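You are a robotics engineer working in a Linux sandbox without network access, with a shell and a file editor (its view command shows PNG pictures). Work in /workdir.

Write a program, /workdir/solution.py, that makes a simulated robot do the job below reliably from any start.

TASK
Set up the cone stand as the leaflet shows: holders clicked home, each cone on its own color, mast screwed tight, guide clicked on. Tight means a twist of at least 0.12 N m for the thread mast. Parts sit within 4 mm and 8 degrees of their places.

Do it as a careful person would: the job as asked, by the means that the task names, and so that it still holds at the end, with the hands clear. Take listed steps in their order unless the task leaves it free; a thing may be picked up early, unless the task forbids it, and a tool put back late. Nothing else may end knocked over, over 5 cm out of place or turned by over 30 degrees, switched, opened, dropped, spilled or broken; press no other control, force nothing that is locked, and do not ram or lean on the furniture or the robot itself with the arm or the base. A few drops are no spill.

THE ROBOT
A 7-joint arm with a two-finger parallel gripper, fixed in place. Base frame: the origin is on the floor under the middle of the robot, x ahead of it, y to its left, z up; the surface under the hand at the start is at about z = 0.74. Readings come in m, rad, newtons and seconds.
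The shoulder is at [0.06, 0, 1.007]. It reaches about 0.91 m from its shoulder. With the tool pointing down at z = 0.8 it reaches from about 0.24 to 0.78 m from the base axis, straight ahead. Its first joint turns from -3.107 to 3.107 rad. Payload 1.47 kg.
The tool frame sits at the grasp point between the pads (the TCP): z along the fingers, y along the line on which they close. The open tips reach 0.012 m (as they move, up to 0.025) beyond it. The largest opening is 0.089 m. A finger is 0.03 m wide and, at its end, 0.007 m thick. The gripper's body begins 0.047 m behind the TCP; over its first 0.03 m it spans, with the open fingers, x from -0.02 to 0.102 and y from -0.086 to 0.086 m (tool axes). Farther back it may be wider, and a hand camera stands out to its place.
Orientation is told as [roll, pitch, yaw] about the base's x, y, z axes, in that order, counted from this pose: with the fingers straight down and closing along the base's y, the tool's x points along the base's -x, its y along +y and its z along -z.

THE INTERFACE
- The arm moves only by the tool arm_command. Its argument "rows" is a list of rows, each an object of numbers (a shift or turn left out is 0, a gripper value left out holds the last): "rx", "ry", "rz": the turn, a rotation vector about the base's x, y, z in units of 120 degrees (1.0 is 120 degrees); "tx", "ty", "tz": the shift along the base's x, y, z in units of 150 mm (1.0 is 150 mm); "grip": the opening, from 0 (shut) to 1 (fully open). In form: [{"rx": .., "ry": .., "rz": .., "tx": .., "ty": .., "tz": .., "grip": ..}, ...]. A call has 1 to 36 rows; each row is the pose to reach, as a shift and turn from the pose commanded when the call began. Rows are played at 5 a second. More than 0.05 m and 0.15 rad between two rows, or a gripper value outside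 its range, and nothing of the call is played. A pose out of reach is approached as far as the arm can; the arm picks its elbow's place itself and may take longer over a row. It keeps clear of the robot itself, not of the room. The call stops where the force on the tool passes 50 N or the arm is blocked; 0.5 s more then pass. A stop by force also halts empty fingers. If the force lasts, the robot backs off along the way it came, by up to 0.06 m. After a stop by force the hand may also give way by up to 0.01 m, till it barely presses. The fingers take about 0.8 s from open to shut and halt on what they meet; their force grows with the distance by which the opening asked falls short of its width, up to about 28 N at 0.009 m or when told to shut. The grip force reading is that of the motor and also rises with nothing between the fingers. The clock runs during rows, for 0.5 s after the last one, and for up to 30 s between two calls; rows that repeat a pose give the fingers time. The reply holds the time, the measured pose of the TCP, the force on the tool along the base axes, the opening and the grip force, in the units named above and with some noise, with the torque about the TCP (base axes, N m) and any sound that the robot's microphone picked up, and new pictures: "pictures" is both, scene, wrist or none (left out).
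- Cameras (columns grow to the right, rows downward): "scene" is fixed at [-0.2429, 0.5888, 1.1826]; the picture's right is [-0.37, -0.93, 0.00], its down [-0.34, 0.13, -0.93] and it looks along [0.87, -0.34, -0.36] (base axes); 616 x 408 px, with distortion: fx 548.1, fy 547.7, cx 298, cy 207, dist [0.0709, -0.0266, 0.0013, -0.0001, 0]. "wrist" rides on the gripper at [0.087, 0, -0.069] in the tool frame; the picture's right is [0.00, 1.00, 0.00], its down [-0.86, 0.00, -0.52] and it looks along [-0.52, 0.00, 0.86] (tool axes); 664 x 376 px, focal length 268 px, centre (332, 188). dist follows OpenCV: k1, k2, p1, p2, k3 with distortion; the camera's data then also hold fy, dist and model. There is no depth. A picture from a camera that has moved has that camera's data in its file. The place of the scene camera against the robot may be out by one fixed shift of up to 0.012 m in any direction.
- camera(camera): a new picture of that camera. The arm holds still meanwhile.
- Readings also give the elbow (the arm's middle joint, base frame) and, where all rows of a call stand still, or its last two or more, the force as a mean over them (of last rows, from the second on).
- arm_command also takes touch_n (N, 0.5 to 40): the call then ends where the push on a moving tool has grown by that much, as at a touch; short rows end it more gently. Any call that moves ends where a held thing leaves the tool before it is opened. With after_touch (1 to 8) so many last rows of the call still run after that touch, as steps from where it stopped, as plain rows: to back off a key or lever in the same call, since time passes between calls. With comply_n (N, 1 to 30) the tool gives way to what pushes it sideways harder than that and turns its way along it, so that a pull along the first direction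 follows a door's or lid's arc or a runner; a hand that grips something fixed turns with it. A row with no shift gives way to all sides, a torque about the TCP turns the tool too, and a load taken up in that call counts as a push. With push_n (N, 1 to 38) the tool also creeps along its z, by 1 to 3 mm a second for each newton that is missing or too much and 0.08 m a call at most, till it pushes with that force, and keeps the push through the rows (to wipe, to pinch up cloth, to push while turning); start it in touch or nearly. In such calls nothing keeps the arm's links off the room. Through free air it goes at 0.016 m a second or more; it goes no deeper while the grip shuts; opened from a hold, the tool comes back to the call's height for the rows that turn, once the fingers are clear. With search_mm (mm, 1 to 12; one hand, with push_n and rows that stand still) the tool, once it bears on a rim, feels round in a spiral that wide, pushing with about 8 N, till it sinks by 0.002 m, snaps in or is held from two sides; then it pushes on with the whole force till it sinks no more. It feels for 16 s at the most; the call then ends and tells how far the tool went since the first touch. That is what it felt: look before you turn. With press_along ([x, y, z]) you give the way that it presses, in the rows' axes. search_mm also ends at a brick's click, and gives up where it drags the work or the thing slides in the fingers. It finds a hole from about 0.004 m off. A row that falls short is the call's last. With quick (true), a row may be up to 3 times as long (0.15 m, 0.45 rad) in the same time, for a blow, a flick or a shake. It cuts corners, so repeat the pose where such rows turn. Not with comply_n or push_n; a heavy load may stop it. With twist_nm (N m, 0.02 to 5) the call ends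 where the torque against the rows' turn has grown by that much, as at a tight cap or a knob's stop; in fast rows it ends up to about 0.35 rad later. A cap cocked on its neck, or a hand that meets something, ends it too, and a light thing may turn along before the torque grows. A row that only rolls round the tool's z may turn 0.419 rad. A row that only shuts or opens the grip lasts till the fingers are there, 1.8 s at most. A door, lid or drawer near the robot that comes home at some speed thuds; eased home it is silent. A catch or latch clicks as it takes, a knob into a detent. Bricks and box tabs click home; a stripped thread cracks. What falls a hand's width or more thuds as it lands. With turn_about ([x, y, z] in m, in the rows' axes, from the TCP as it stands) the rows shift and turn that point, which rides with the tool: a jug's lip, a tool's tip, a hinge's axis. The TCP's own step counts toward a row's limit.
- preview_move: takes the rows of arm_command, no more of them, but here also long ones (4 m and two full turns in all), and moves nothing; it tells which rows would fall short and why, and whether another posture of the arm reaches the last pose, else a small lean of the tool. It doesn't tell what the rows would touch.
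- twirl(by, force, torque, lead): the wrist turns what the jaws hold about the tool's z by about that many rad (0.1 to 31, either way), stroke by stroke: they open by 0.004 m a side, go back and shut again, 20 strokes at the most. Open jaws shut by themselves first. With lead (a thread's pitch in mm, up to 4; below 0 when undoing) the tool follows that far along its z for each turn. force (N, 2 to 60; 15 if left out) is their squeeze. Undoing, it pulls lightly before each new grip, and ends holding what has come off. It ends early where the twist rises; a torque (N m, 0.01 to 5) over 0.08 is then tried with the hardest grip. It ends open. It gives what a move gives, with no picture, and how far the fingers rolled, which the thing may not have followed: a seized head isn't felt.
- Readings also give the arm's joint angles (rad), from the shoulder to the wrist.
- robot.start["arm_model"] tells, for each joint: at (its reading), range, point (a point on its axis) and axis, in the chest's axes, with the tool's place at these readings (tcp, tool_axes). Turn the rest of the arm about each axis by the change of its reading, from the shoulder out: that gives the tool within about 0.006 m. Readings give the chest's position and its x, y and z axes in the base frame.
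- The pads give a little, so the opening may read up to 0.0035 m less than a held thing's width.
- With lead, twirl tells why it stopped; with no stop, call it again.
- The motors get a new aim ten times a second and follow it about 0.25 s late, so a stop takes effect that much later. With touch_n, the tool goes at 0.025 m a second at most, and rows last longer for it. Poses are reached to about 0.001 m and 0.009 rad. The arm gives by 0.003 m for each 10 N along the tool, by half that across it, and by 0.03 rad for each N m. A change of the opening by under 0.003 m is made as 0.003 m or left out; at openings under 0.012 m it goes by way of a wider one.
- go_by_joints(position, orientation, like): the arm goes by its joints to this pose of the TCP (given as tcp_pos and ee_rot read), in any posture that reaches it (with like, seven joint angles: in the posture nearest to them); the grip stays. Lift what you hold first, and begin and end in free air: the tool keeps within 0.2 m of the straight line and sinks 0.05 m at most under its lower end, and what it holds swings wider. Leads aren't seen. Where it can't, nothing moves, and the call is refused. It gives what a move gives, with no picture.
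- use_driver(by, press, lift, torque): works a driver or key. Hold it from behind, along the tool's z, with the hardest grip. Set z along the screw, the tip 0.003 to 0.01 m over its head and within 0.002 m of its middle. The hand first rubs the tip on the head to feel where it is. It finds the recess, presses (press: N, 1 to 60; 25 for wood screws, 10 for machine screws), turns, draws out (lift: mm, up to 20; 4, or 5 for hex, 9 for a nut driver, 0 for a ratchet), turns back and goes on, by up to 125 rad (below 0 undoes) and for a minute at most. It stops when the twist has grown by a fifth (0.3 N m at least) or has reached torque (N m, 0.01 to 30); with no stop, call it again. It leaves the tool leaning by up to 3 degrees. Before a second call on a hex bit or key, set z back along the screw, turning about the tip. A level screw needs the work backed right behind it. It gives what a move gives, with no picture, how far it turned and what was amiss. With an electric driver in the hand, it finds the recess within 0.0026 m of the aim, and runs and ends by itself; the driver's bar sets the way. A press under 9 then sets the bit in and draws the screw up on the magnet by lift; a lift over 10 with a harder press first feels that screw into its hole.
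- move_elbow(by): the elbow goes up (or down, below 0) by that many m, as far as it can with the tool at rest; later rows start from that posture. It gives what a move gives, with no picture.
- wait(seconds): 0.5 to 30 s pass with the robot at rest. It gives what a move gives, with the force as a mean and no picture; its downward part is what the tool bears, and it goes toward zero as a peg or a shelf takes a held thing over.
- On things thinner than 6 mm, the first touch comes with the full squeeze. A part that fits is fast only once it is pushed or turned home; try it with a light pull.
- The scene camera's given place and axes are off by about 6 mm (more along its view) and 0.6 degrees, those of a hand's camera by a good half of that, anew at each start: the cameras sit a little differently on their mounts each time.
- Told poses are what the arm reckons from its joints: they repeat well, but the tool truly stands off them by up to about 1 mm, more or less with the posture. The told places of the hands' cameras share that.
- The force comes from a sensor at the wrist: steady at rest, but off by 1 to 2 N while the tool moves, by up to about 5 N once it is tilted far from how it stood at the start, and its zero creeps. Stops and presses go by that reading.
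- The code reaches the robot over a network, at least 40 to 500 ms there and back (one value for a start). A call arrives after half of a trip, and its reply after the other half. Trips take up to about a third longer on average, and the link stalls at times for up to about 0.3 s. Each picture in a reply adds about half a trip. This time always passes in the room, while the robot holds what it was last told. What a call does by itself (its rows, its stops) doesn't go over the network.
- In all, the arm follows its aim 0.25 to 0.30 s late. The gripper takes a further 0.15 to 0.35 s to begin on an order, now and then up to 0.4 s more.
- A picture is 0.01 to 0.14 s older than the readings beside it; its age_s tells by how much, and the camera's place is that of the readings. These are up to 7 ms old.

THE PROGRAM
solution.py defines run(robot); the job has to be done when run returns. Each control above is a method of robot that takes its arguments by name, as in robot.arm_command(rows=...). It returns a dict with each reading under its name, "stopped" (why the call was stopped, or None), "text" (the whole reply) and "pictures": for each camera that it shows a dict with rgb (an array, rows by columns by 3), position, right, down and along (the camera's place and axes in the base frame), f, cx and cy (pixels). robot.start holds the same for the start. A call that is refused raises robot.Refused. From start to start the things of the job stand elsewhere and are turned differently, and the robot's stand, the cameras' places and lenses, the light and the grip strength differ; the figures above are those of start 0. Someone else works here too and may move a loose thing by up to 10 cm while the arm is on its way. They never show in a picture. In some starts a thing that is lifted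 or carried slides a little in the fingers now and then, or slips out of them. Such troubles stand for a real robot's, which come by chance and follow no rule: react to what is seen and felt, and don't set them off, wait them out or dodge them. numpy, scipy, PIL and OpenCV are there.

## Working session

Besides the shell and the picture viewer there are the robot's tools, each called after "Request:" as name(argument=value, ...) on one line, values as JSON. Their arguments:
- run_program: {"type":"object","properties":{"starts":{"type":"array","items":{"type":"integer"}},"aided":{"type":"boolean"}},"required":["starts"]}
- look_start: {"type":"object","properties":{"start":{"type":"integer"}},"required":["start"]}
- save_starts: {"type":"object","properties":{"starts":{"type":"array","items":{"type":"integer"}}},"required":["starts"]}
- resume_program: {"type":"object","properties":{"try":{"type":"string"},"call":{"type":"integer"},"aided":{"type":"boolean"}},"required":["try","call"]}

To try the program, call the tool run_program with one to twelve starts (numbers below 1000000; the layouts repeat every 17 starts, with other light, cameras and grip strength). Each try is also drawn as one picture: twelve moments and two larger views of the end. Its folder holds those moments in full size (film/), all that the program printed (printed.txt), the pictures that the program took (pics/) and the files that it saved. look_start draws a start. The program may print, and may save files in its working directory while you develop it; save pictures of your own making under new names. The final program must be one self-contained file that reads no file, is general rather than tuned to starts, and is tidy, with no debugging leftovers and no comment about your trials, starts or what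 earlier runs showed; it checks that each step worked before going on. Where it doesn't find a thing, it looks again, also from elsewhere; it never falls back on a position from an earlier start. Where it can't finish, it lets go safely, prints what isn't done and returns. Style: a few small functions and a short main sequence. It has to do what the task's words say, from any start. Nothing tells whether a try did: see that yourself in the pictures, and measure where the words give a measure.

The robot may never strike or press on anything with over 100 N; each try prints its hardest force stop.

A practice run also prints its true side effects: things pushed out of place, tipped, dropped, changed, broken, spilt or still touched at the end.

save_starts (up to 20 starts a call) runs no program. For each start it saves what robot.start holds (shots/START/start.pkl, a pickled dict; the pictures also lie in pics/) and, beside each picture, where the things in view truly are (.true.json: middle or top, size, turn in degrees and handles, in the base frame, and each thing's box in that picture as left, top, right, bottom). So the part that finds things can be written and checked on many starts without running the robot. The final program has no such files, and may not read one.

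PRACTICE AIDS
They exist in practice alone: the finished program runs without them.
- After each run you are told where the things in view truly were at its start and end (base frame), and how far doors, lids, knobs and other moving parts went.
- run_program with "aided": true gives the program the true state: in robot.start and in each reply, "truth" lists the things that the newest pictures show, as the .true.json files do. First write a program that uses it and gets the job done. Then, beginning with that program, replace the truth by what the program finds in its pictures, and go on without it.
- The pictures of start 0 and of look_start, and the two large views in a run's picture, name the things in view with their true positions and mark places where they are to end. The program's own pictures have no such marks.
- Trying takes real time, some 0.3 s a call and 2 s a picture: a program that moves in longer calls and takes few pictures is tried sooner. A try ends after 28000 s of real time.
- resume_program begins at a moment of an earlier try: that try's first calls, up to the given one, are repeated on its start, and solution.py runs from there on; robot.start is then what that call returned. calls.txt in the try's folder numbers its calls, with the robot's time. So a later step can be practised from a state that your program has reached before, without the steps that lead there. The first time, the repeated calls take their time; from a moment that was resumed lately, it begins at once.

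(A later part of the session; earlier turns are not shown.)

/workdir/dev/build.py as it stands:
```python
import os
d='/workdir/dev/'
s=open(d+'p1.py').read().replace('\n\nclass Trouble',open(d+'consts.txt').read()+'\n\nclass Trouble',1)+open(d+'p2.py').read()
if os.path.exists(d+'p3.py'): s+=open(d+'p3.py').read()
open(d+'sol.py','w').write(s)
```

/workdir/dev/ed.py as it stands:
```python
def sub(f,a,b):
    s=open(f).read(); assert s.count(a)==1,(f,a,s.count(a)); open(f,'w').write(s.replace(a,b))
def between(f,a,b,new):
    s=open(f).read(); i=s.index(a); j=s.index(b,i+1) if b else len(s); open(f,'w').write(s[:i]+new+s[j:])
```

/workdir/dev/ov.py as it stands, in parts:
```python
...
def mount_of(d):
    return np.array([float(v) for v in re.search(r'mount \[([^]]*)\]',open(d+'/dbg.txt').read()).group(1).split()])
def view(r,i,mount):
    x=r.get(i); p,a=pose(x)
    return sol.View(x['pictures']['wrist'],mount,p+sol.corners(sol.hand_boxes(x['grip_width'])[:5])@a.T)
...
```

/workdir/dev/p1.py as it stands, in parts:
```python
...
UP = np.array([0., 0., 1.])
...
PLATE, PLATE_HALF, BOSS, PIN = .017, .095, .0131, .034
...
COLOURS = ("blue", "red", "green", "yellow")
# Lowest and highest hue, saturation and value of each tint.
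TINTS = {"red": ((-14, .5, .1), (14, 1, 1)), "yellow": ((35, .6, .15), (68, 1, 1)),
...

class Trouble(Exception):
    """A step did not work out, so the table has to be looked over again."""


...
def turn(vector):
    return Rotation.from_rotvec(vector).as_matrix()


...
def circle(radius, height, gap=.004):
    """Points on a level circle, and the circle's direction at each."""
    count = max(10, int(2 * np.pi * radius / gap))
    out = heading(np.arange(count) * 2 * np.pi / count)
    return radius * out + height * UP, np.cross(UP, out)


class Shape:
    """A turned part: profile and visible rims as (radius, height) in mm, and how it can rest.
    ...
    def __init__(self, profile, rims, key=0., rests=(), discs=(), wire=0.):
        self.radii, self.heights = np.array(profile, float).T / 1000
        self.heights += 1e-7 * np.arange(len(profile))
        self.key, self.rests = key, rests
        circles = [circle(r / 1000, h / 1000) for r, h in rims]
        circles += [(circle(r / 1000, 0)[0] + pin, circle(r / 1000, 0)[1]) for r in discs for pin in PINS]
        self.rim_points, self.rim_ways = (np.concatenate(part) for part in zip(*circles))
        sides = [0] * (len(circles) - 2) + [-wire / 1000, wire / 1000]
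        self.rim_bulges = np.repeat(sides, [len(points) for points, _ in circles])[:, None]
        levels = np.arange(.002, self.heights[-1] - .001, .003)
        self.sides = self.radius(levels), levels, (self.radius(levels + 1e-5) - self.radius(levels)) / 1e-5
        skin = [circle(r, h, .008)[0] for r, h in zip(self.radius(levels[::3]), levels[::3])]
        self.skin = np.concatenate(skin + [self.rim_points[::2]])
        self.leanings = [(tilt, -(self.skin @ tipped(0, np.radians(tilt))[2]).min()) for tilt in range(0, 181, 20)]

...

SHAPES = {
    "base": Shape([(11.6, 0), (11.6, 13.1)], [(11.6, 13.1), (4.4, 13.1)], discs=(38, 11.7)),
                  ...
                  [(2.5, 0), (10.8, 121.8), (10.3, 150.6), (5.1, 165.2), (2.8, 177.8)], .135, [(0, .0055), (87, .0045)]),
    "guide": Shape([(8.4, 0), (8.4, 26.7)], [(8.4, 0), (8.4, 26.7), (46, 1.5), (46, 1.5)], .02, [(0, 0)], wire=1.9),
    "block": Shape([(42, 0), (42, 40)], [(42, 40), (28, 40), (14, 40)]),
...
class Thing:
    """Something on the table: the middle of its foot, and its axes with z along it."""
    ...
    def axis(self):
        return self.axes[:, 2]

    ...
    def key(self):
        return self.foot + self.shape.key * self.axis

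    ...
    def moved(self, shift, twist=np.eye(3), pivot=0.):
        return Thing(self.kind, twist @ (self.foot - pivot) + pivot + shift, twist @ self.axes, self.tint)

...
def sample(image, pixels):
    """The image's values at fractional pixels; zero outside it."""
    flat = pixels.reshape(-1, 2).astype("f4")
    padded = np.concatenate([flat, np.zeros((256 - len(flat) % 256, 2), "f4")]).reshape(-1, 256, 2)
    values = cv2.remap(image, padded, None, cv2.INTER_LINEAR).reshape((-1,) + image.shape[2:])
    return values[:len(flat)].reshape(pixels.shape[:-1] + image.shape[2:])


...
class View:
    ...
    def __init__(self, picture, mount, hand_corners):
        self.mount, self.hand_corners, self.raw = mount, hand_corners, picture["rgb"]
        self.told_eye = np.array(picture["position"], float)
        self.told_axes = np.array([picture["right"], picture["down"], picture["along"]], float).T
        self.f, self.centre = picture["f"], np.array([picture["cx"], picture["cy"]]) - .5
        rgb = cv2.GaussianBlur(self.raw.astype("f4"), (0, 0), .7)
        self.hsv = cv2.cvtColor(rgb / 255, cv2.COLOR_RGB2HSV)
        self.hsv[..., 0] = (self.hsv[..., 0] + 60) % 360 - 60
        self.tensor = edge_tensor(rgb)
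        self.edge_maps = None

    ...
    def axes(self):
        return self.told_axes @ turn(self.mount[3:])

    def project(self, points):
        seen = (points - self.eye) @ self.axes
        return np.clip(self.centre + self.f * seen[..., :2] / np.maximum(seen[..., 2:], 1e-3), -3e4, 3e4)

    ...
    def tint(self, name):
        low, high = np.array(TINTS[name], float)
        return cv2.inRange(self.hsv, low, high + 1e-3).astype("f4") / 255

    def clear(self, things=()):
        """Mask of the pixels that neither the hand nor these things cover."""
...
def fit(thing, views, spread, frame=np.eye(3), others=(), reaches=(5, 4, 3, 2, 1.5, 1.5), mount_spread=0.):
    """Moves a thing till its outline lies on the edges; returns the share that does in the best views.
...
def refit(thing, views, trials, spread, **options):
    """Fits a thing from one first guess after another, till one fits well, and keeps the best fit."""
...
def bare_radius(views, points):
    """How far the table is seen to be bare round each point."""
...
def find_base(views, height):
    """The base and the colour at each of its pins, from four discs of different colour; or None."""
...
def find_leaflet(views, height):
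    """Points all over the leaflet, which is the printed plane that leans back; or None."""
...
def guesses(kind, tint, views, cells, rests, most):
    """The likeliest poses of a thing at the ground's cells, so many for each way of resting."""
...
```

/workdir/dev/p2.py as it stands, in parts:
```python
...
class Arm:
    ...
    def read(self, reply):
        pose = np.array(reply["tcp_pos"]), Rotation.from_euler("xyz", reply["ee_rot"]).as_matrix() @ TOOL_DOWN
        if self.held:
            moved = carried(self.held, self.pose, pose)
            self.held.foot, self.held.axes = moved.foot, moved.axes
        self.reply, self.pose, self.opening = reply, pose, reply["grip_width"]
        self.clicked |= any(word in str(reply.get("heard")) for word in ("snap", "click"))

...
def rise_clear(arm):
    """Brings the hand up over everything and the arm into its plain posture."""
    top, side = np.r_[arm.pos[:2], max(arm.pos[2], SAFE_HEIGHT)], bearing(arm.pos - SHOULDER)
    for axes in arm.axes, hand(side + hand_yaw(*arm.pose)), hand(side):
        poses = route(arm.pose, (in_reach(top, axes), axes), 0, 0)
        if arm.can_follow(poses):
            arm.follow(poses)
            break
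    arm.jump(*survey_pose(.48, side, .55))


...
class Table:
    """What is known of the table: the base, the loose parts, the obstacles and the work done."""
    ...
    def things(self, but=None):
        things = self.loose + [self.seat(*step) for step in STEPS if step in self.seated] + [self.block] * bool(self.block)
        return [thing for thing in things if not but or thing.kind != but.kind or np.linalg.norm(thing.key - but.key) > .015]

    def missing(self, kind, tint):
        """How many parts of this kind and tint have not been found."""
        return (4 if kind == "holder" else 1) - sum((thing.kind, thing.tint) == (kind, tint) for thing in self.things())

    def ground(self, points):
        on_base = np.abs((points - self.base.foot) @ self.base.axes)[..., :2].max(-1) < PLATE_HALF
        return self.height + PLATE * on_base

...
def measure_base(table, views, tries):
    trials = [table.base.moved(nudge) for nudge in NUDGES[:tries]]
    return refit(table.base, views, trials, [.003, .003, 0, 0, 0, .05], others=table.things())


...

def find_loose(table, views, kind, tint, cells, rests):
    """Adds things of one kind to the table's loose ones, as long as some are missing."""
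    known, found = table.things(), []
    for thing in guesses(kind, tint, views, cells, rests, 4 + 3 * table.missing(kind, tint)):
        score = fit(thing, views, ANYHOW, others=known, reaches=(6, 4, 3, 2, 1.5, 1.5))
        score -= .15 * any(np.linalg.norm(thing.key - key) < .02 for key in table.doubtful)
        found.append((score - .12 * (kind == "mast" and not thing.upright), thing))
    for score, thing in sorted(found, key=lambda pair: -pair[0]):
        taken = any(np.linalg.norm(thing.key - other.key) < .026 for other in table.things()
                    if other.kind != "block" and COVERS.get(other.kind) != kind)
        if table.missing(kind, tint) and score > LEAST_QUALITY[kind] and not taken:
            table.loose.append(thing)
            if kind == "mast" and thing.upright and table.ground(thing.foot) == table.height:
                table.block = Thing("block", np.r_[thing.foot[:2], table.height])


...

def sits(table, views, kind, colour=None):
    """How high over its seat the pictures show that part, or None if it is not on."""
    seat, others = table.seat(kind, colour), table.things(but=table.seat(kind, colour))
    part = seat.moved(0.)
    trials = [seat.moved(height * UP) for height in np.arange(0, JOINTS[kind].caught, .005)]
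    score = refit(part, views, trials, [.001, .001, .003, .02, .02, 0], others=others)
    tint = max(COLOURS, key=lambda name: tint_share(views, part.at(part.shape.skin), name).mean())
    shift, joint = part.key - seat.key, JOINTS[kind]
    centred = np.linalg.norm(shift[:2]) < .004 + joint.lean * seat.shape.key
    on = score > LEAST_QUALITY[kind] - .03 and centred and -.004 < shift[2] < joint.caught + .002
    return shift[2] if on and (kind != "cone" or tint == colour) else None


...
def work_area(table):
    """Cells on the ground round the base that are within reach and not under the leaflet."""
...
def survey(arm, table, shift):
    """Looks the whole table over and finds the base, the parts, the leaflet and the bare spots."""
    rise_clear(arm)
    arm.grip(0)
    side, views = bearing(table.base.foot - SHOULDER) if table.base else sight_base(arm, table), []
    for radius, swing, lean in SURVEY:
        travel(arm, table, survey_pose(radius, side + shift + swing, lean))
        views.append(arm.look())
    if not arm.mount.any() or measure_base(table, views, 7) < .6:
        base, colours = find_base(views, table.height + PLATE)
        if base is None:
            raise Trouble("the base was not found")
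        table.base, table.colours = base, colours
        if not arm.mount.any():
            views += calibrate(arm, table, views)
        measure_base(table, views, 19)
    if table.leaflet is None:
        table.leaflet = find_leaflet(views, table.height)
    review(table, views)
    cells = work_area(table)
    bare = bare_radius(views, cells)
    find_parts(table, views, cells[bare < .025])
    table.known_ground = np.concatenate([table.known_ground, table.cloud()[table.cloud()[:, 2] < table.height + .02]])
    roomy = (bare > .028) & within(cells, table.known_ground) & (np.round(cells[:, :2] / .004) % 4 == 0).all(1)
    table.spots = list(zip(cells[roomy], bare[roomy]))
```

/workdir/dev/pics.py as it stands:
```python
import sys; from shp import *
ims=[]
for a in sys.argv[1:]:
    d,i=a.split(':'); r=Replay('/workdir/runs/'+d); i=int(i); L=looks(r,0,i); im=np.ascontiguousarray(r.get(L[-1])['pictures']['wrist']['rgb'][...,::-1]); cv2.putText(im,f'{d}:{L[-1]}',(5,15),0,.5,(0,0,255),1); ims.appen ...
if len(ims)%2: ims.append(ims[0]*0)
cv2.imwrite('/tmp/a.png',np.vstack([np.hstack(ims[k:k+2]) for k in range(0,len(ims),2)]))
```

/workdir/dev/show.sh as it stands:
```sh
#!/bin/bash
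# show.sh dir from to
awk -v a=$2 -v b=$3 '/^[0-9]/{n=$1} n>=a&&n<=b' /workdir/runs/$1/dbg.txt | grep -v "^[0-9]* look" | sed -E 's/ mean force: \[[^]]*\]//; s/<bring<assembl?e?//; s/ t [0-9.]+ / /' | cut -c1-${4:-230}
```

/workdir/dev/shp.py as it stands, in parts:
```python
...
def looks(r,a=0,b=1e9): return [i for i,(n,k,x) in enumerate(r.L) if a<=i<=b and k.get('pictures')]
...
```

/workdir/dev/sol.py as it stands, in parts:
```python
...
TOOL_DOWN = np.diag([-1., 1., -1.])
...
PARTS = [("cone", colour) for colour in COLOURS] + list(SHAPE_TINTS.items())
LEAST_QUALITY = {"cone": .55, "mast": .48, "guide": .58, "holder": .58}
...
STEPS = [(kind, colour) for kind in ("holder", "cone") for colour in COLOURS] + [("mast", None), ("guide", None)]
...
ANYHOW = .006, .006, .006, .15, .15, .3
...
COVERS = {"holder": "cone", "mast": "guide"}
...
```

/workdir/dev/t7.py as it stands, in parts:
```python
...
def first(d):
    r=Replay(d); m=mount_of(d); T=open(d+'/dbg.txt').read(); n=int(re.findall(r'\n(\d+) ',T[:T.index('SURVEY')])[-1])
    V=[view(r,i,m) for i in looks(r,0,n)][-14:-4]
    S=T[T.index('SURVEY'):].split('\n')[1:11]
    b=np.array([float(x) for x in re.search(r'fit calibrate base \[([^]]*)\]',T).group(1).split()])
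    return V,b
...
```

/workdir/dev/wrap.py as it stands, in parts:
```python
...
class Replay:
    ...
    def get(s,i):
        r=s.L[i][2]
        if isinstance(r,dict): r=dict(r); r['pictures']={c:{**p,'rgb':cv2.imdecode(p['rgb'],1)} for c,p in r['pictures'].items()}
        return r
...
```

```bash
cd /workdir/dev; python3 - <<'E'
from shp import *
d='/workdir/runs/030_start110'; r=Replay(d); m=mount_of(d); print(m)
L=looks(r,828,878); print(L)
ims=[]
for i in L[0],L[1],L[-1]:
    v=view(r,i,m); im=cv2.resize(np.ascontiguousarray(v.raw[150:,262:402,::-1]),None,fx=3.2,fy=3.2,interpolation=cv2.INTER_CUBIC); im=(255*(im/255)**.6).astype('u1')
    for p,c in (((.5155,.2447,.7701),(0,0,255)),((.5155,.2447,.7886),(0,255,0))):
        q=(v.project(np.array(p))-(262,150))*3.2; cv2.circle(im,tuple(q.astype(int).tolist()),3,c,-1); print(v.project(np.array(p)))
    ims.append(im)
cv2.imwrite('/tmp/a.png',np.hstack(ims))
# foot under a fixed in-hand transform
def P(i):
    x=r.L[i][2]; return np.array(x['tcp_pos']),Rotation.from_euler('xyz',x['ee_rot']).as_matrix()@TOOL_DOWN
p,R=P(829); f=R.T@(np.array([.5151,.2444,.7954])-p); print('in hand',f)
for i in range(829,878):
    if r.L[i][1].get('touch_n'):
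        p,R=P(i); print(i,((p+R@f-(.5155,.2447,.7701))*1e3).round(1),r.L[i][2]['ft_force'],r.L[i][2]['moment'])
E
```

```text
[-0.0001  0.0012  0.0005 -0.0029 -0.0031  0.0023]
[829, 831, 834, 837, 840, 843, 845, 848, 851, 854, 857, 860, 863, 865, 868, 870, 873, 876]
[333.4754 396.9436]
[333.5304 386.7878]
[332.0595 400.2639]
[332.0365 389.9487]
[330.4881 397.7033]
[330.2723 386.1025]
in hand [-0.1331 -0.      0.0204]
832 [3.8 1.6 0.7] [-0.4, 3.6, -3.5] [0.05, -0.54, -0.56]
835 [3.1 0.9 0.7] [-0.7, 3.7, -3.5] [0.05, -0.58, -0.59]
838 [4.5 1.6 0.6] [0.0, 3.7, -4.1] [0.07, -0.6, -0.54]
841 [3.1 2.4 0.8] [0.0, 3.5, -4.6] [0.04, -0.6, -0.54]
846 [2.7 2.8 0.8] [-0.3, 4.1, -4.0] [0.12, -0.56, -0.56]
849 [2.4 0.8 0.6] [0.0, 3.5, -4.2] [0.08, -0.66, -0.56]
852 [1.  0.3 0.7] [0.2, 4.2, -4.3] [0.14, -0.63, -0.56]
855 [ 3.1 -0.3  0.9] [0.0, 3.4, -4.5] [0.09, -0.66, -0.53]
858 [5.1 0.8 0.7] [0.0, 4.1, -4.3] [0.1, -0.63, -0.62]
861 [4.3 3.4 0.9] [0.3, 3.8, -4.4] [0.13, -0.65, -0.53]
866 [1.1 3.6 0.8] [0.2, 3.8, -4.4] [0.15, -0.66, -0.5]
871 [0.1 0.9 0.5] [-0.3, 3.6, -4.4] [0.15, -0.66, -0.53]
874 [ 1.7 -1.2  0.8] [-0.2, 3.7, -3.9] [0.11, -0.66, -0.55]
877 [ 4.5 -0.7  0.7] [-0.1, 3.7, -4.6] [0.14, -0.67, -0.52]
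```

View /tmp/a.png

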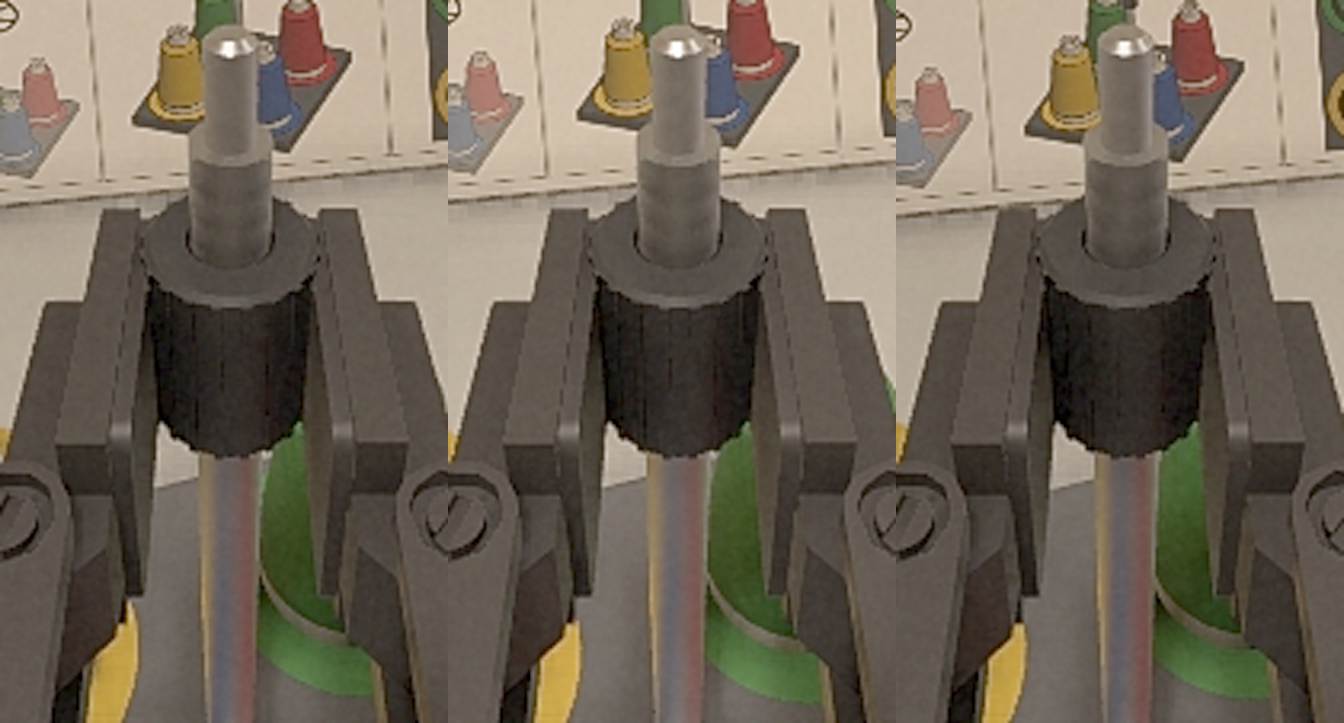

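```bash
cd /workdir/dev; cat > t10.py <<'E'
from t7 import *
for d in sorted(glob.glob('/workdir/runs/030*'))+sorted(glob.glob('/workdir/runs/029*'))[:6]:
    V,b=first(d); T=open(d+'/dbg.txt').read()
    k=np.array([float(x) for x in re.search(r'\n      mast \[([^]]*)\]',T).group(1).split()]); g=np.array([float(x) for x in re.search(r'\n      guide \[([^]]*)\]',T).group(1).split()])
    def val(p,pc=(50,)):
        o=[]
        for v in V:
            px=v.project(np.atleast_2d(p)); ok=sample(v.clear(),px)>.99; o+=list(sample(v.hsv[...,2].copy(),px)[ok])
        return np.percentile(o,pc).round(2)
    base,_=find_base(V,b[2]); R=base.axes
    print(d[-3:],'knob',val(k,(20,50,90)),'hub',val(g,(20,50,90)),'plate',val(b+np.array([(x,y,0) for x,y in [(0,.06),(.06,0),(-.06,0),(0,-.06),(0,.08),(.08,0),(-.08,0),(0,-.08)]])@R.T,(5,20,50)),
      'table',val(b-PLATE*UP+circle(.16,0)[0],(20,50,80)),'floor',val(np.array([(x,y,.74) for x in np.arange(.05,.2,.01) for y in np.arange(-.05,.15,.01)]),(10,50,90)),flush=True)
E
python3 t10.py
```

```text
100 knob [0.14 0.18 0.23] hub [0.17 0.21 0.24] plate [0.25 0.32 0.37] table [0.47 0.63 0.7 ] floor [0.08 0.14 0.39]
101 knob [0.1  0.14 0.18] hub [0.16 0.17 0.2 ] plate [0.17 0.25 0.29] table [0.38 0.51 0.56] floor [0.06 0.08 0.15]
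102 knob [0.17 0.2  0.21] hub [0.19 0.27 0.31] plate [0.32 0.39 0.41] table [0.61 0.72 0.76] floor [0.1  0.18 0.46]
103 knob [0.11 0.14 0.14] hub [0.15 0.16 0.18] plate [0.14 0.24 0.27] table [0.37 0.48 0.53] floor [0.06 0.09 0.16]
104 knob [0.12 0.15 0.17] hub [0.18 0.19 0.24] plate [0.18 0.26 0.32] table [0.42 0.55 0.59] floor [0.09 0.15 0.4 ]
105 knob [0.12 0.14 0.14] hub [0.17 0.19 0.21] plate [0.18 0.29 0.32] table [0.42 0.56 0.61] floor [0.07 0.12 0.2 ]
106 knob [0.09 0.11 0.13] hub [0.13 0.15 0.21] plate [0.2  0.26 0.31] table [0.38 0.52 0.59] floor [0.08 0.12 0.2 ]
107 knob [0.09 0.09 0.15] hub [0.15 0.18 0.19] plate [0.19 0.24 0.29] table [0.39 0.51 0.56] floor [0.06 0.11 0.33]
108 knob [0.13 0.14 0.15] hub [0.17 0.17 0.19] plate [0.21 0.27 0.29] table [0.36 0.51 0.55] floor [0.06 0.1  0.21]
109 knob [0.11 0.13 0.16] hub [0.17 0.18 0.29] plate [0.26 0.3  0.33] table [0.39 0.58 0.67] floor [0.1  0.14 0.37]
110 knob [0.13 0.13 0.14] hub [0.19 0.19 0.23] plate [0.24 0.32 0.34] table [0.54 0.62 0.67] floor [0.08 0.12 0.22]
111 knob [0.11 0.12 0.15] hub [0.2  0.22 0.26] plate [0.28 0.31 0.34] table [0.5  0.58 0.63] floor [0.07 0.18 0.43]
t24 knob [0.11 0.13 0.15] hub [0.19 0.2  0.22] plate [0.27 0.29 0.32] table [0.4  0.55 0.59] floor [0.09 0.16 0.38]
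t25 knob [0.1  0.14 0.15] hub [0.18 0.19 0.26] plate [0.21 0.31 0.35] table [0.55 0.62 0.67] floor [0.07 0.13 0.24]
t26 knob [0.12 0.15 0.19] hub [0.24 0.27 0.32] plate [0.34 0.39 0.43] table [0.6  0.71 0.77] floor [0.13 0.2  0.53]
t27 knob [0.13 0.15 0.24] hub [0.17 0.18 0.19] plate [0.25 0.28 0.3 ] table [0.42 0.54 0.59] floor [0.07 0.1  0.36]
t28 knob [0.13 0.14 0.15] hub [0.17 0.18 0.23] plate [0.23 0.3  0.38] table [0.47 0.62 0.68] floor [0.13 0.17 0.49]
t29 knob [0.15 0.17 0.2 ] hub [0.15 0.21 0.25] plate [0.24 0.32 0.35] table [0.54 0.63 0.68] floor [0.08 0.14 0.21]
```

```bash
cd /workdir/dev; python3 - <<'E'
from ed import *
between('p1.py','# Lowest and highest hue','\n\nclass Trouble','''# Lowest and highest hue, saturation, value, and value against the surroundings, of each tint.
TINTS = {"red": ((-14, .5, .1, 0), (14, 1, 1, 9)), "yellow": ((35, .6, .15, 0), (68, 1, 1, 9)),
         "green": ((80, .33, .08, 0), (155, 1, 1, 9)), "blue": ((200, .3, .08, 0), (245, 1, 1, 9)),
         "pale": ((-60, 0, .3, 0), (300, .45, 1, 9)), "dark": ((-60, 0, 0, 0), (300, .5, .36, .68))}
''')
sub('p1.py','''        self.hsv = cv2.cvtColor(rgb / 255, cv2.COLOR_RGB2HSV)
        self.hsv[..., 0] = (self.hsv[..., 0] + 60) % 360 - 60
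''','''        hue, saturation, value = cv2.split(cv2.cvtColor(rgb / 255, cv2.COLOR_RGB2HSV))
        around = cv2.blur(value, (61, 61)) + 1e-3
        self.looks = np.dstack([(hue + 60) % 360 - 60, saturation, value, value / around])
''')
sub('p1.py','cv2.inRange(self.hsv,','cv2.inRange(self.looks,')
sub('p1.py','levels = np.arange(.002, self.heights[-1] - .001, .003)','levels = np.arange(self.heights[0] + .002, self.heights[-1] - .001, .003)')
sub('p1.py','for tilt in range(0, 181, 20)]','for tilt in range(0, 181, 18)]')
between('p1.py','SHAPES = {','    "guide": Shape','''KNOB = [(4.8, 121.8), (10.8, 121.8), (10.8, 150), (5, 150.6), (5, 165.2), (2.8, 165.2), (2.8, 178.6)]
KNOB_RIMS = [(10.8, 121.8), (10.3, 150.6), (5.1, 165.2), (2.8, 177.8)]
SHAPES = {
    "base": Shape([(11.6, 0), (11.6, 13.1)], [(11.6, 13.1), (4.4, 13.1)], discs=(38, 11.7)),
    "holder": Shape([(16.6, 0), (16.6, 12), (11.9, 38), (10, 40)], [(3.5, 0), (16.6, 0), (10, 40), (3, 40)],
                    .017, [(0, 0), (100, .0185), (180, .04)]),
    "cone": Shape([(26, 0), (25, 2), (27.2, 9.5), (21, 75.7), (12.3, 84), (12.1, 93.8)],
                  [(26, 0), (27.2, 9.5), (21, 75.7), (12.3, 84), (12.1, 93.8), (6.6, 93.8)],
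                  .035, [(0, 0), (95, .0278)]),
    "mast": Shape([(2.5, 0), (3, 1), (3, 7), (3.8, 8), (3.8, 12.6), (4.6, 12.6)] + KNOB, [(2.5, 0)] + KNOB_RIMS,
                  .135, [(0, .0055), (87, .0045)]),
    "knob": Shape([(4.8, 100)] + KNOB, KNOB_RIMS, .135),
''')
between('p2.py','def find_loose(','def sits(','''def candidates(table, views, kind, tint, cells, rests):
    """Fitted poses of a part with their scores; the long mast is first sought by its knob alone."""
    known, found = table.things(), []
    options = {"others": known, "reaches": (6, 4, 3, 2, 1.5, 1.5)}
    for thing in guesses("knob" if kind == "mast" else kind, tint, views, cells, rests, 4 + 3 * table.missing(kind, tint)):
        score = fit(thing, views, ANYHOW, **options)
        if kind == "mast":
            thing = Thing(kind, thing.foot, thing.axes, tint)
            either_way = [thing.moved(0., turn(angle * thing.axes[:, 0]), thing.key) for angle in (0, np.pi)]
            score = (score + refit(thing, views, either_way, ANYHOW, **options)) / 2
        found.append((score - .15 * any(np.linalg.norm(thing.key - key) < .02 for key in table.doubtful), thing))
    return found


def adopt(table, found):
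    """Adds the best of the candidates to the table's loose things, as long as such are missing."""
    for score, thing in sorted(found, key=lambda pair: -pair[0]):
        taken = any(np.linalg.norm(thing.key - other.key) < .026 for other in table.things()
                    if other.kind != "block" and COVERS.get(other.kind) != thing.kind)
        if table.missing(thing.kind, thing.tint) and score > LEAST_QUALITY[thing.kind] and not taken:
            table.loose.append(thing)
            if thing.kind == "mast" and thing.upright and table.ground(thing.foot) == table.height:
                table.block = Thing("block", np.r_[thing.foot[:2], table.height])


def find_parts(table, views, cells, bare):
    """Looks for the missing parts: at rest on the ground, then leaning on the base or the block."""
    for kind, tint in PARTS:
        if table.missing(kind, tint):
            adopt(table, candidates(table, views, kind, tint, cells[bare < .025], SHAPES[kind].rests))
    props = [(table.base.foot, .135)] + [(thing.foot, .04) for thing in table.things() if thing.kind == "block"]
    for kind, tint in PARTS:
        if table.missing(kind, tint):
            near = np.any([np.linalg.norm(cells - middle, axis=1) < size + max(SHAPES[kind].key, .04)
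                           for middle, size in props], 0)
            levels = table.height + np.arange(0, CLIMB[kind], PLATE / 3)
            raised = np.concatenate([cells[near] * (1, 1, 0) + level * UP for level in levels])
            adopt(table, candidates(table, views, kind, tint, raised, SHAPES[kind].leanings))


''')
sub('p2.py','find_parts(table, views, cells[bare < .025])','find_parts(table, views, cells, bare)')
sub('consts.txt','SAFE_HEIGHT','# How high over the table the lowest point of a leaning part may be.\nCLIMB = {"holder": .02, "cone": .06, "mast": .06, "guide": .09}\nSAFE_HEIGHT')
E
python3 build.py; cat > t11.py <<'E'
from t7 import *
import sol
def setup(d,a,b,seated=()):
    r=Replay(d); m=mount_of(d); V=[view(r,i,m) for i in looks(r,a,b)][-10:]
    txt=open(d+'/dbg.txt').read(); bb=np.array([float(x) for x in re.search(r'fit calibrate base \[([^]]*)\]',txt).group(1).split()])
    T=Table(); T.height=bb[2]-PLATE; V0,_=first(d); T.base,T.colours=find_base(V0,bb[2]); measure_base(T,V0,19); T.leaflet=find_leaflet(V0,T.height)
    T.seated=set(seated); 
    k=np.array([float(x) for x in re.search(r'\n      mast \[([^]]*)\]',txt).group(1).split()]); T.block=Thing('block',np.r_[k[:2],T.height]) if seated else None
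    return T,V
def show(found,T):
    keep=[]
    for q,t in sorted(found,key=lambda o:-o[0]):
        if all(np.linalg.norm(t.key-u.key)>.026 for u in [u for _,u in keep]+[x for x in T.things() if x.kind!='block']): keep.append((q,t))
    return ' | '.join('%.2f %s %d'%(q,t.key.round(3),np.degrees(np.arccos(t.axis[2].clip(-1,1)))) for q,t in keep[:3])
if __name__=='__main__':
  A=sol.adopt
  def ad(T,found):
    if found and found[0][1].kind=='mast': print('    %.0fs'%(time.time()-t0),show(found,T),flush=True)
    A(T,found)
  sol.adopt=ad; sol.PARTS=[('guide','dark'),('mast','dark')]
  jobs=[('030_start106',372,404,1),('030_start106',413,447,1),('030_start111',306,342,1),('030_start111',342,376,1),('030_start111',376,410,1),('030_start110',341,375,1),('030_start110',388,422,1),('030_start110',422,456,1),('030_start110',466,500,1)]
  if len(sys.argv)>1: jobs=[(d.split('/')[-1],0,None,0) for d in sorted(glob.glob('/workdir/runs/029*'))+sorted(glob.glob('/workdir/runs/030*'))]
  for d,a,b,s in jobs:
    d='/workdir/runs/'+d; T,V=setup(d,a,b or 50,STEPS[:8] if s else ())
    if not s: V=first(d)[0]
    print(d[-3:],a,end=''); cells=work_area(T); bare=bare_radius(V,cells); t0=time.time(); find_parts(T,V,cells,bare)
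E
python3 t11.py > /tmp/o1 & python3 t11.py all > /tmp/o2; wait; cat /tmp/o1 /tmp/o2
```

```text
106 372    5s 0.39 [ 0.307 -0.267  0.882] 177 | 0.38 [ 0.275 -0.051  0.877] 0 | 0.38 [-0.092  0.337  0.756] 88
    45s 0.80 [0.711 0.074 0.894] 21 | 0.45 [0.392 0.2   0.834] 39 | 0.44 [0.389 0.216 0.798] 170
106 413    5s 0.41 [0.321 0.251 0.751] 81 | 0.38 [0.718 0.404 0.881] 1 | 0.35 [0.708 0.058 0.884] 2
    54s 0.72 [0.711 0.074 0.894] 21 | 0.48 [0.849 0.085 0.862] 38 | 0.43 [0.257 0.144 0.848] 134
111 306    5s 0.58 [0.411 0.361 0.768] 80 | 0.42 [-0.086  0.232  0.753] 82 | 0.39 [-0.041  0.237  0.882] 177
111 342    5s 0.57 [0.411 0.361 0.769] 83 | 0.47 [-0.085  0.21   0.879] 176 | 0.38 [-0.058  0.237  0.885] 172
111 376    5s 0.60 [0.412 0.36  0.768] 85 | 0.43 [0.459 0.48  0.749] 80 | 0.39 [-0.08   0.229  0.754] 89
110 341    4s 0.57 [0.663 0.104 0.752] 95 | 0.44 [0.323 0.72  0.88 ] 172 | 0.40 [0.689 0.097 0.752] 83
110 388    5s 0.66 [0.677 0.239 0.752] 83 | 0.39 [ 0.379 -0.297  0.88 ] 174 | 0.38 [0.269 0.763 0.88 ] 174
110 422    5s 0.72 [0.676 0.238 0.752] 85 | 0.38 [0.343 0.628 0.882] 177 | 0.35 [0.331 0.666 0.885] 5
110 466    6s 0.73 [0.678 0.236 0.752] 87 | 0.47 [0.706 0.247 0.75 ] 89 | 0.43 [0.346 0.685 0.884] 167
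t24 0    4s 0.70 [0.678 0.191 0.88 ] 0 | 0.37 [-0.055  0.24   0.76 ] 88 | 0.35 [0.193 0.821 0.878] 178
t25 0    4s 0.69 [0.795 0.061 0.88 ] 0 | 0.35 [0.822 0.078 0.749] 82 | 0.35 [0.265 0.707 0.876] 176
t26 0    3s 0.72 [0.702 0.245 0.881] 0 | 0.38 [-0.087  0.232  0.753] 84 | 0.35 [-0.006  0.286  0.886] 165
t27 0    4s 0.76 [0.85  0.115 0.881] 0 | 0.36 [0.376 0.77  0.752] 86 | 0.35 [0.419 0.716 0.878] 2
t28 0    4s 0.73 [0.578 0.16  0.88 ] 0 | 0.39 [0.862 0.193 0.884] 177 | 0.38 [0.032 0.226 0.741] 97
t29 0    4s 0.70 [0.851 0.128 0.881] 0 | 0.42 [0.311 0.7   0.882] 175 | 0.38 [0.207 0.673 0.883] 175
t30 0    3s 0.74 [0.809 0.26  0.88 ] 0 | 0.38 [-0.055  0.228  0.746] 88 | 0.36 [0.405 0.35  0.752] 84
t31 0    4s 0.72 [0.602 0.107 0.88 ] 0 | 0.49 [-0.069  0.22   0.744] 85 | 0.36 [0.199 0.719 0.88 ] 176
t32 0    5s 0.70 [0.673 0.127 0.881] 0 | 0.43 [0.191 0.729 0.88 ] 177 | 0.40 [-0.067  0.228  0.745] 91
t33 0    4s 0.73 [0.78  0.071 0.88 ] 0 | 0.37 [-0.026  0.225  0.735] 81 | 0.37 [ 0.463 -0.346  0.884] 0
t37 0    4s 0.72 [0.848 0.061 0.88 ] 0 | 0.40 [-0.043  0.224  0.753] 90 | 0.37 [0.317 0.639 0.879] 6
t40 0    4s 0.70 [0.817 0.267 0.881] 0 | 0.34 [0.412 0.804 0.88 ] 177 | 0.33 [0.758 0.497 0.879] 175
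100 0    3s 0.73 [0.674 0.127 0.881] 0 | 0.43 [ 0.27  -0.051  0.876] 169 | 0.37 [0.224 0.786 0.875] 175
101 0    3s 0.71 [0.781 0.069 0.883] 0 | 0.35 [0.289 0.708 0.881] 0 | 0.34 [0.306 0.633 0.888] 5
102 0    3s 0.71 [0.661 0.156 0.881] 0 | 0.35 [0.747 0.093 0.752] 91 | 0.35 [0.367 0.735 0.881] 3
103 0    4s 0.74 [0.771 0.053 0.879] 0 | 0.44 [0.046 0.258 0.883] 176 | 0.41 [-0.037  0.223  0.749] 82
104 0    4s 0.66 [0.588 0.185 0.879] 0 | 0.48 [0.184 0.735 0.875] 178 | 0.36 [-0.015  0.216  0.759] 89
105 0    4s 0.70 [0.848 0.061 0.881] 0 | 0.42 [0.326 0.664 0.885] 1 | 0.39 [0.26  0.613 0.88 ] 176
106 0    4s 0.69 [0.723 0.117 0.881] 0 | 0.45 [0.251 0.782 0.88 ] 172 | 0.37 [-0.039  0.231  0.752] 85
107 0    3s 0.76 [0.755 0.051 0.88 ] 0 | 0.39 [0.216 0.644 0.884] 174 | 0.39 [-0.028  0.224  0.737] 79
108 0    5s 0.70 [0.816 0.266 0.88 ] 0 | 0.35 [0.704 0.53  0.879] 177 | 0.35 [ 0.274 -0.069  0.878] 178
109 0    3s 0.74 [0.677 0.191 0.881] 0 | 0.37 [0.283 0.788 0.886] 175 | 0.36 [ 0.322 -0.183  0.881] 173
110 0    3s 0.68 [0.796 0.06  0.88 ] 0 | 0.39 [0.325 0.72  0.879] 178 | 0.39 [-0.056  0.226  0.755] 84
111 0    3s 0.72 [0.702 0.246 0.881] 0 | 0.41 [-0.011  0.282  0.885] 169 | 0.40 [-0.081  0.23   0.745] 90
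```

```bash
cd /workdir/dev; ./show.sh 030_start104 218 229 170; echo; ./show.sh 030_start108 494 504 170; python3 pics.py 030_start104:226 030_start108:501
```

```text
218 move<let_go<turn_over 7  [0.2767, 0.3901, 0.8269] F [2.8, 0.1, 0.8] w 0.0447 0.0 q357 [ 1.2  0.1 -1.3] stops so far: 1, the hardest at 50 N
220 rise_clear<reach_for<take 17  [0.2768, 0.3903, 1.08] F [2.7, -0.1, 0.9] w 0.0447 0.0 q357 [ 0.5 -1.6  1.3] stops so far: 1, the hardest at 50 N
221 jump<rise_clear<reach_for<take 0  [0.2934, 0.4198, 1.0596] F [0.9, -0.1, 0.9] w 0.0447 0.0 q357 [ 0.6  0.4 -0.3] stops so far: 1, the hardest at 50 N
222 grip<reach_for<take 2  [0.2934, 0.4198, 1.0596] F [1.0, -0.1, 0.9] w 0.0447 0.0 q357 [ 0.6  0.4 -0.3] stops so far: 1, the hardest at 50 N
224 travel<reach_for<take 20  [0.2877, 0.4319, 0.8421] F [0.1, -0.3, 0.2] w 0.0447 0.1 q357 [ 0.7 -0.3  0.2] stops so far: 1, the hardest at 50 N
    fit spot_it holder [0.2858 0.4247 0.739 ] d [-2.1 -7.3 -0.2] turn 0.2 tilt 0.2 q 0.92
226 move<reach_for<take 4  [0.2854, 0.4249, 0.8271] F [0.3, -0.2, 0.1] w 0.0447 0.0 q357 [ 0.7 -0.3  0.2] stops so far: 1, the hardest at 50 N
227 feel<reach_for<take 18 {'touch_n': 5} [0.2855, 0.4247, 0.7669] F [0.2, -0.4, 0.6] w 0.0447 0.1 q357 [ 0.6 -0.4  0.3] stops so far: 1, the hardest at 50 N
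228 grip<take 2  [0.2855, 0.4248, 0.767] F [0.2, -0.4, 0.4] w 0.0 20.8 q357 [ 0.6 -0.4  0.3] stops so far: 1, the hardest at 50 N
  PRINT Looking again: the fingers did not close on the holder.

494 tighten<assemble 0 {'by': 25, 'force': 15, 'torque': 0.2, 'lead': 1.25} [0.6185, 0.3211, 0.9015] F [0.5, 0.2, -0.2] w 0.0333 0.0 q357 [ 0.2 -0.1  0.3] fingers rolled:
495 grip<let_go<tighten<assemble 2  [0.6185, 0.3211, 0.9015] F [0.5, 0.1, -0.3] w 0.0471 0.1 q357 [ 0.2 -0.1  0.3]
496 move<let_go<tighten<assemble 7  [0.6174, 0.3204, 0.9718] F [0.6, 0.3, 0.2] w 0.0471 0.1 q357 [ 0.2 -0.1  0.3]
497 grip<reach_for<take 2  [0.6174, 0.3205, 0.9716] F [0.6, 0.3, 0.1] w 0.0312 0.0 q357 [ 0.2 -0.1  0.3]
499 travel<reach_for<take 21  [0.6991, 0.1113, 0.8475] F [0.5, 0.0, 0.1] w 0.0312 0.1 q357 [ 0.1 -0.1 -0.1]
    fit spot_it guide [0.6992 0.1116 0.7391] d [ 0.   0.2 -0.8] turn 0.9 tilt 0.7 q 0.73
501 move<reach_for<take 4  [0.6991, 0.1115, 0.8324] F [0.4, -0.3, 0.0] w 0.0312 0.0 q357 [ 0.1 -0.1 -0.1]
502 feel<reach_for<take 18 {'touch_n': 5} [0.6989, 0.1117, 0.7721] F [0.3, -0.1, 0.0] w 0.0312 0.1 q357 [ 0.1 -0.1 -0. ]
503 grip<take 2  [0.6988, 0.1117, 0.772] F [0.2, -0.3, 0.3] w 0.0 21.4 q357 [ 0.1 -0.1 -0. ]
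  PRINT Looking again: the fingers did not close on the guide.
```

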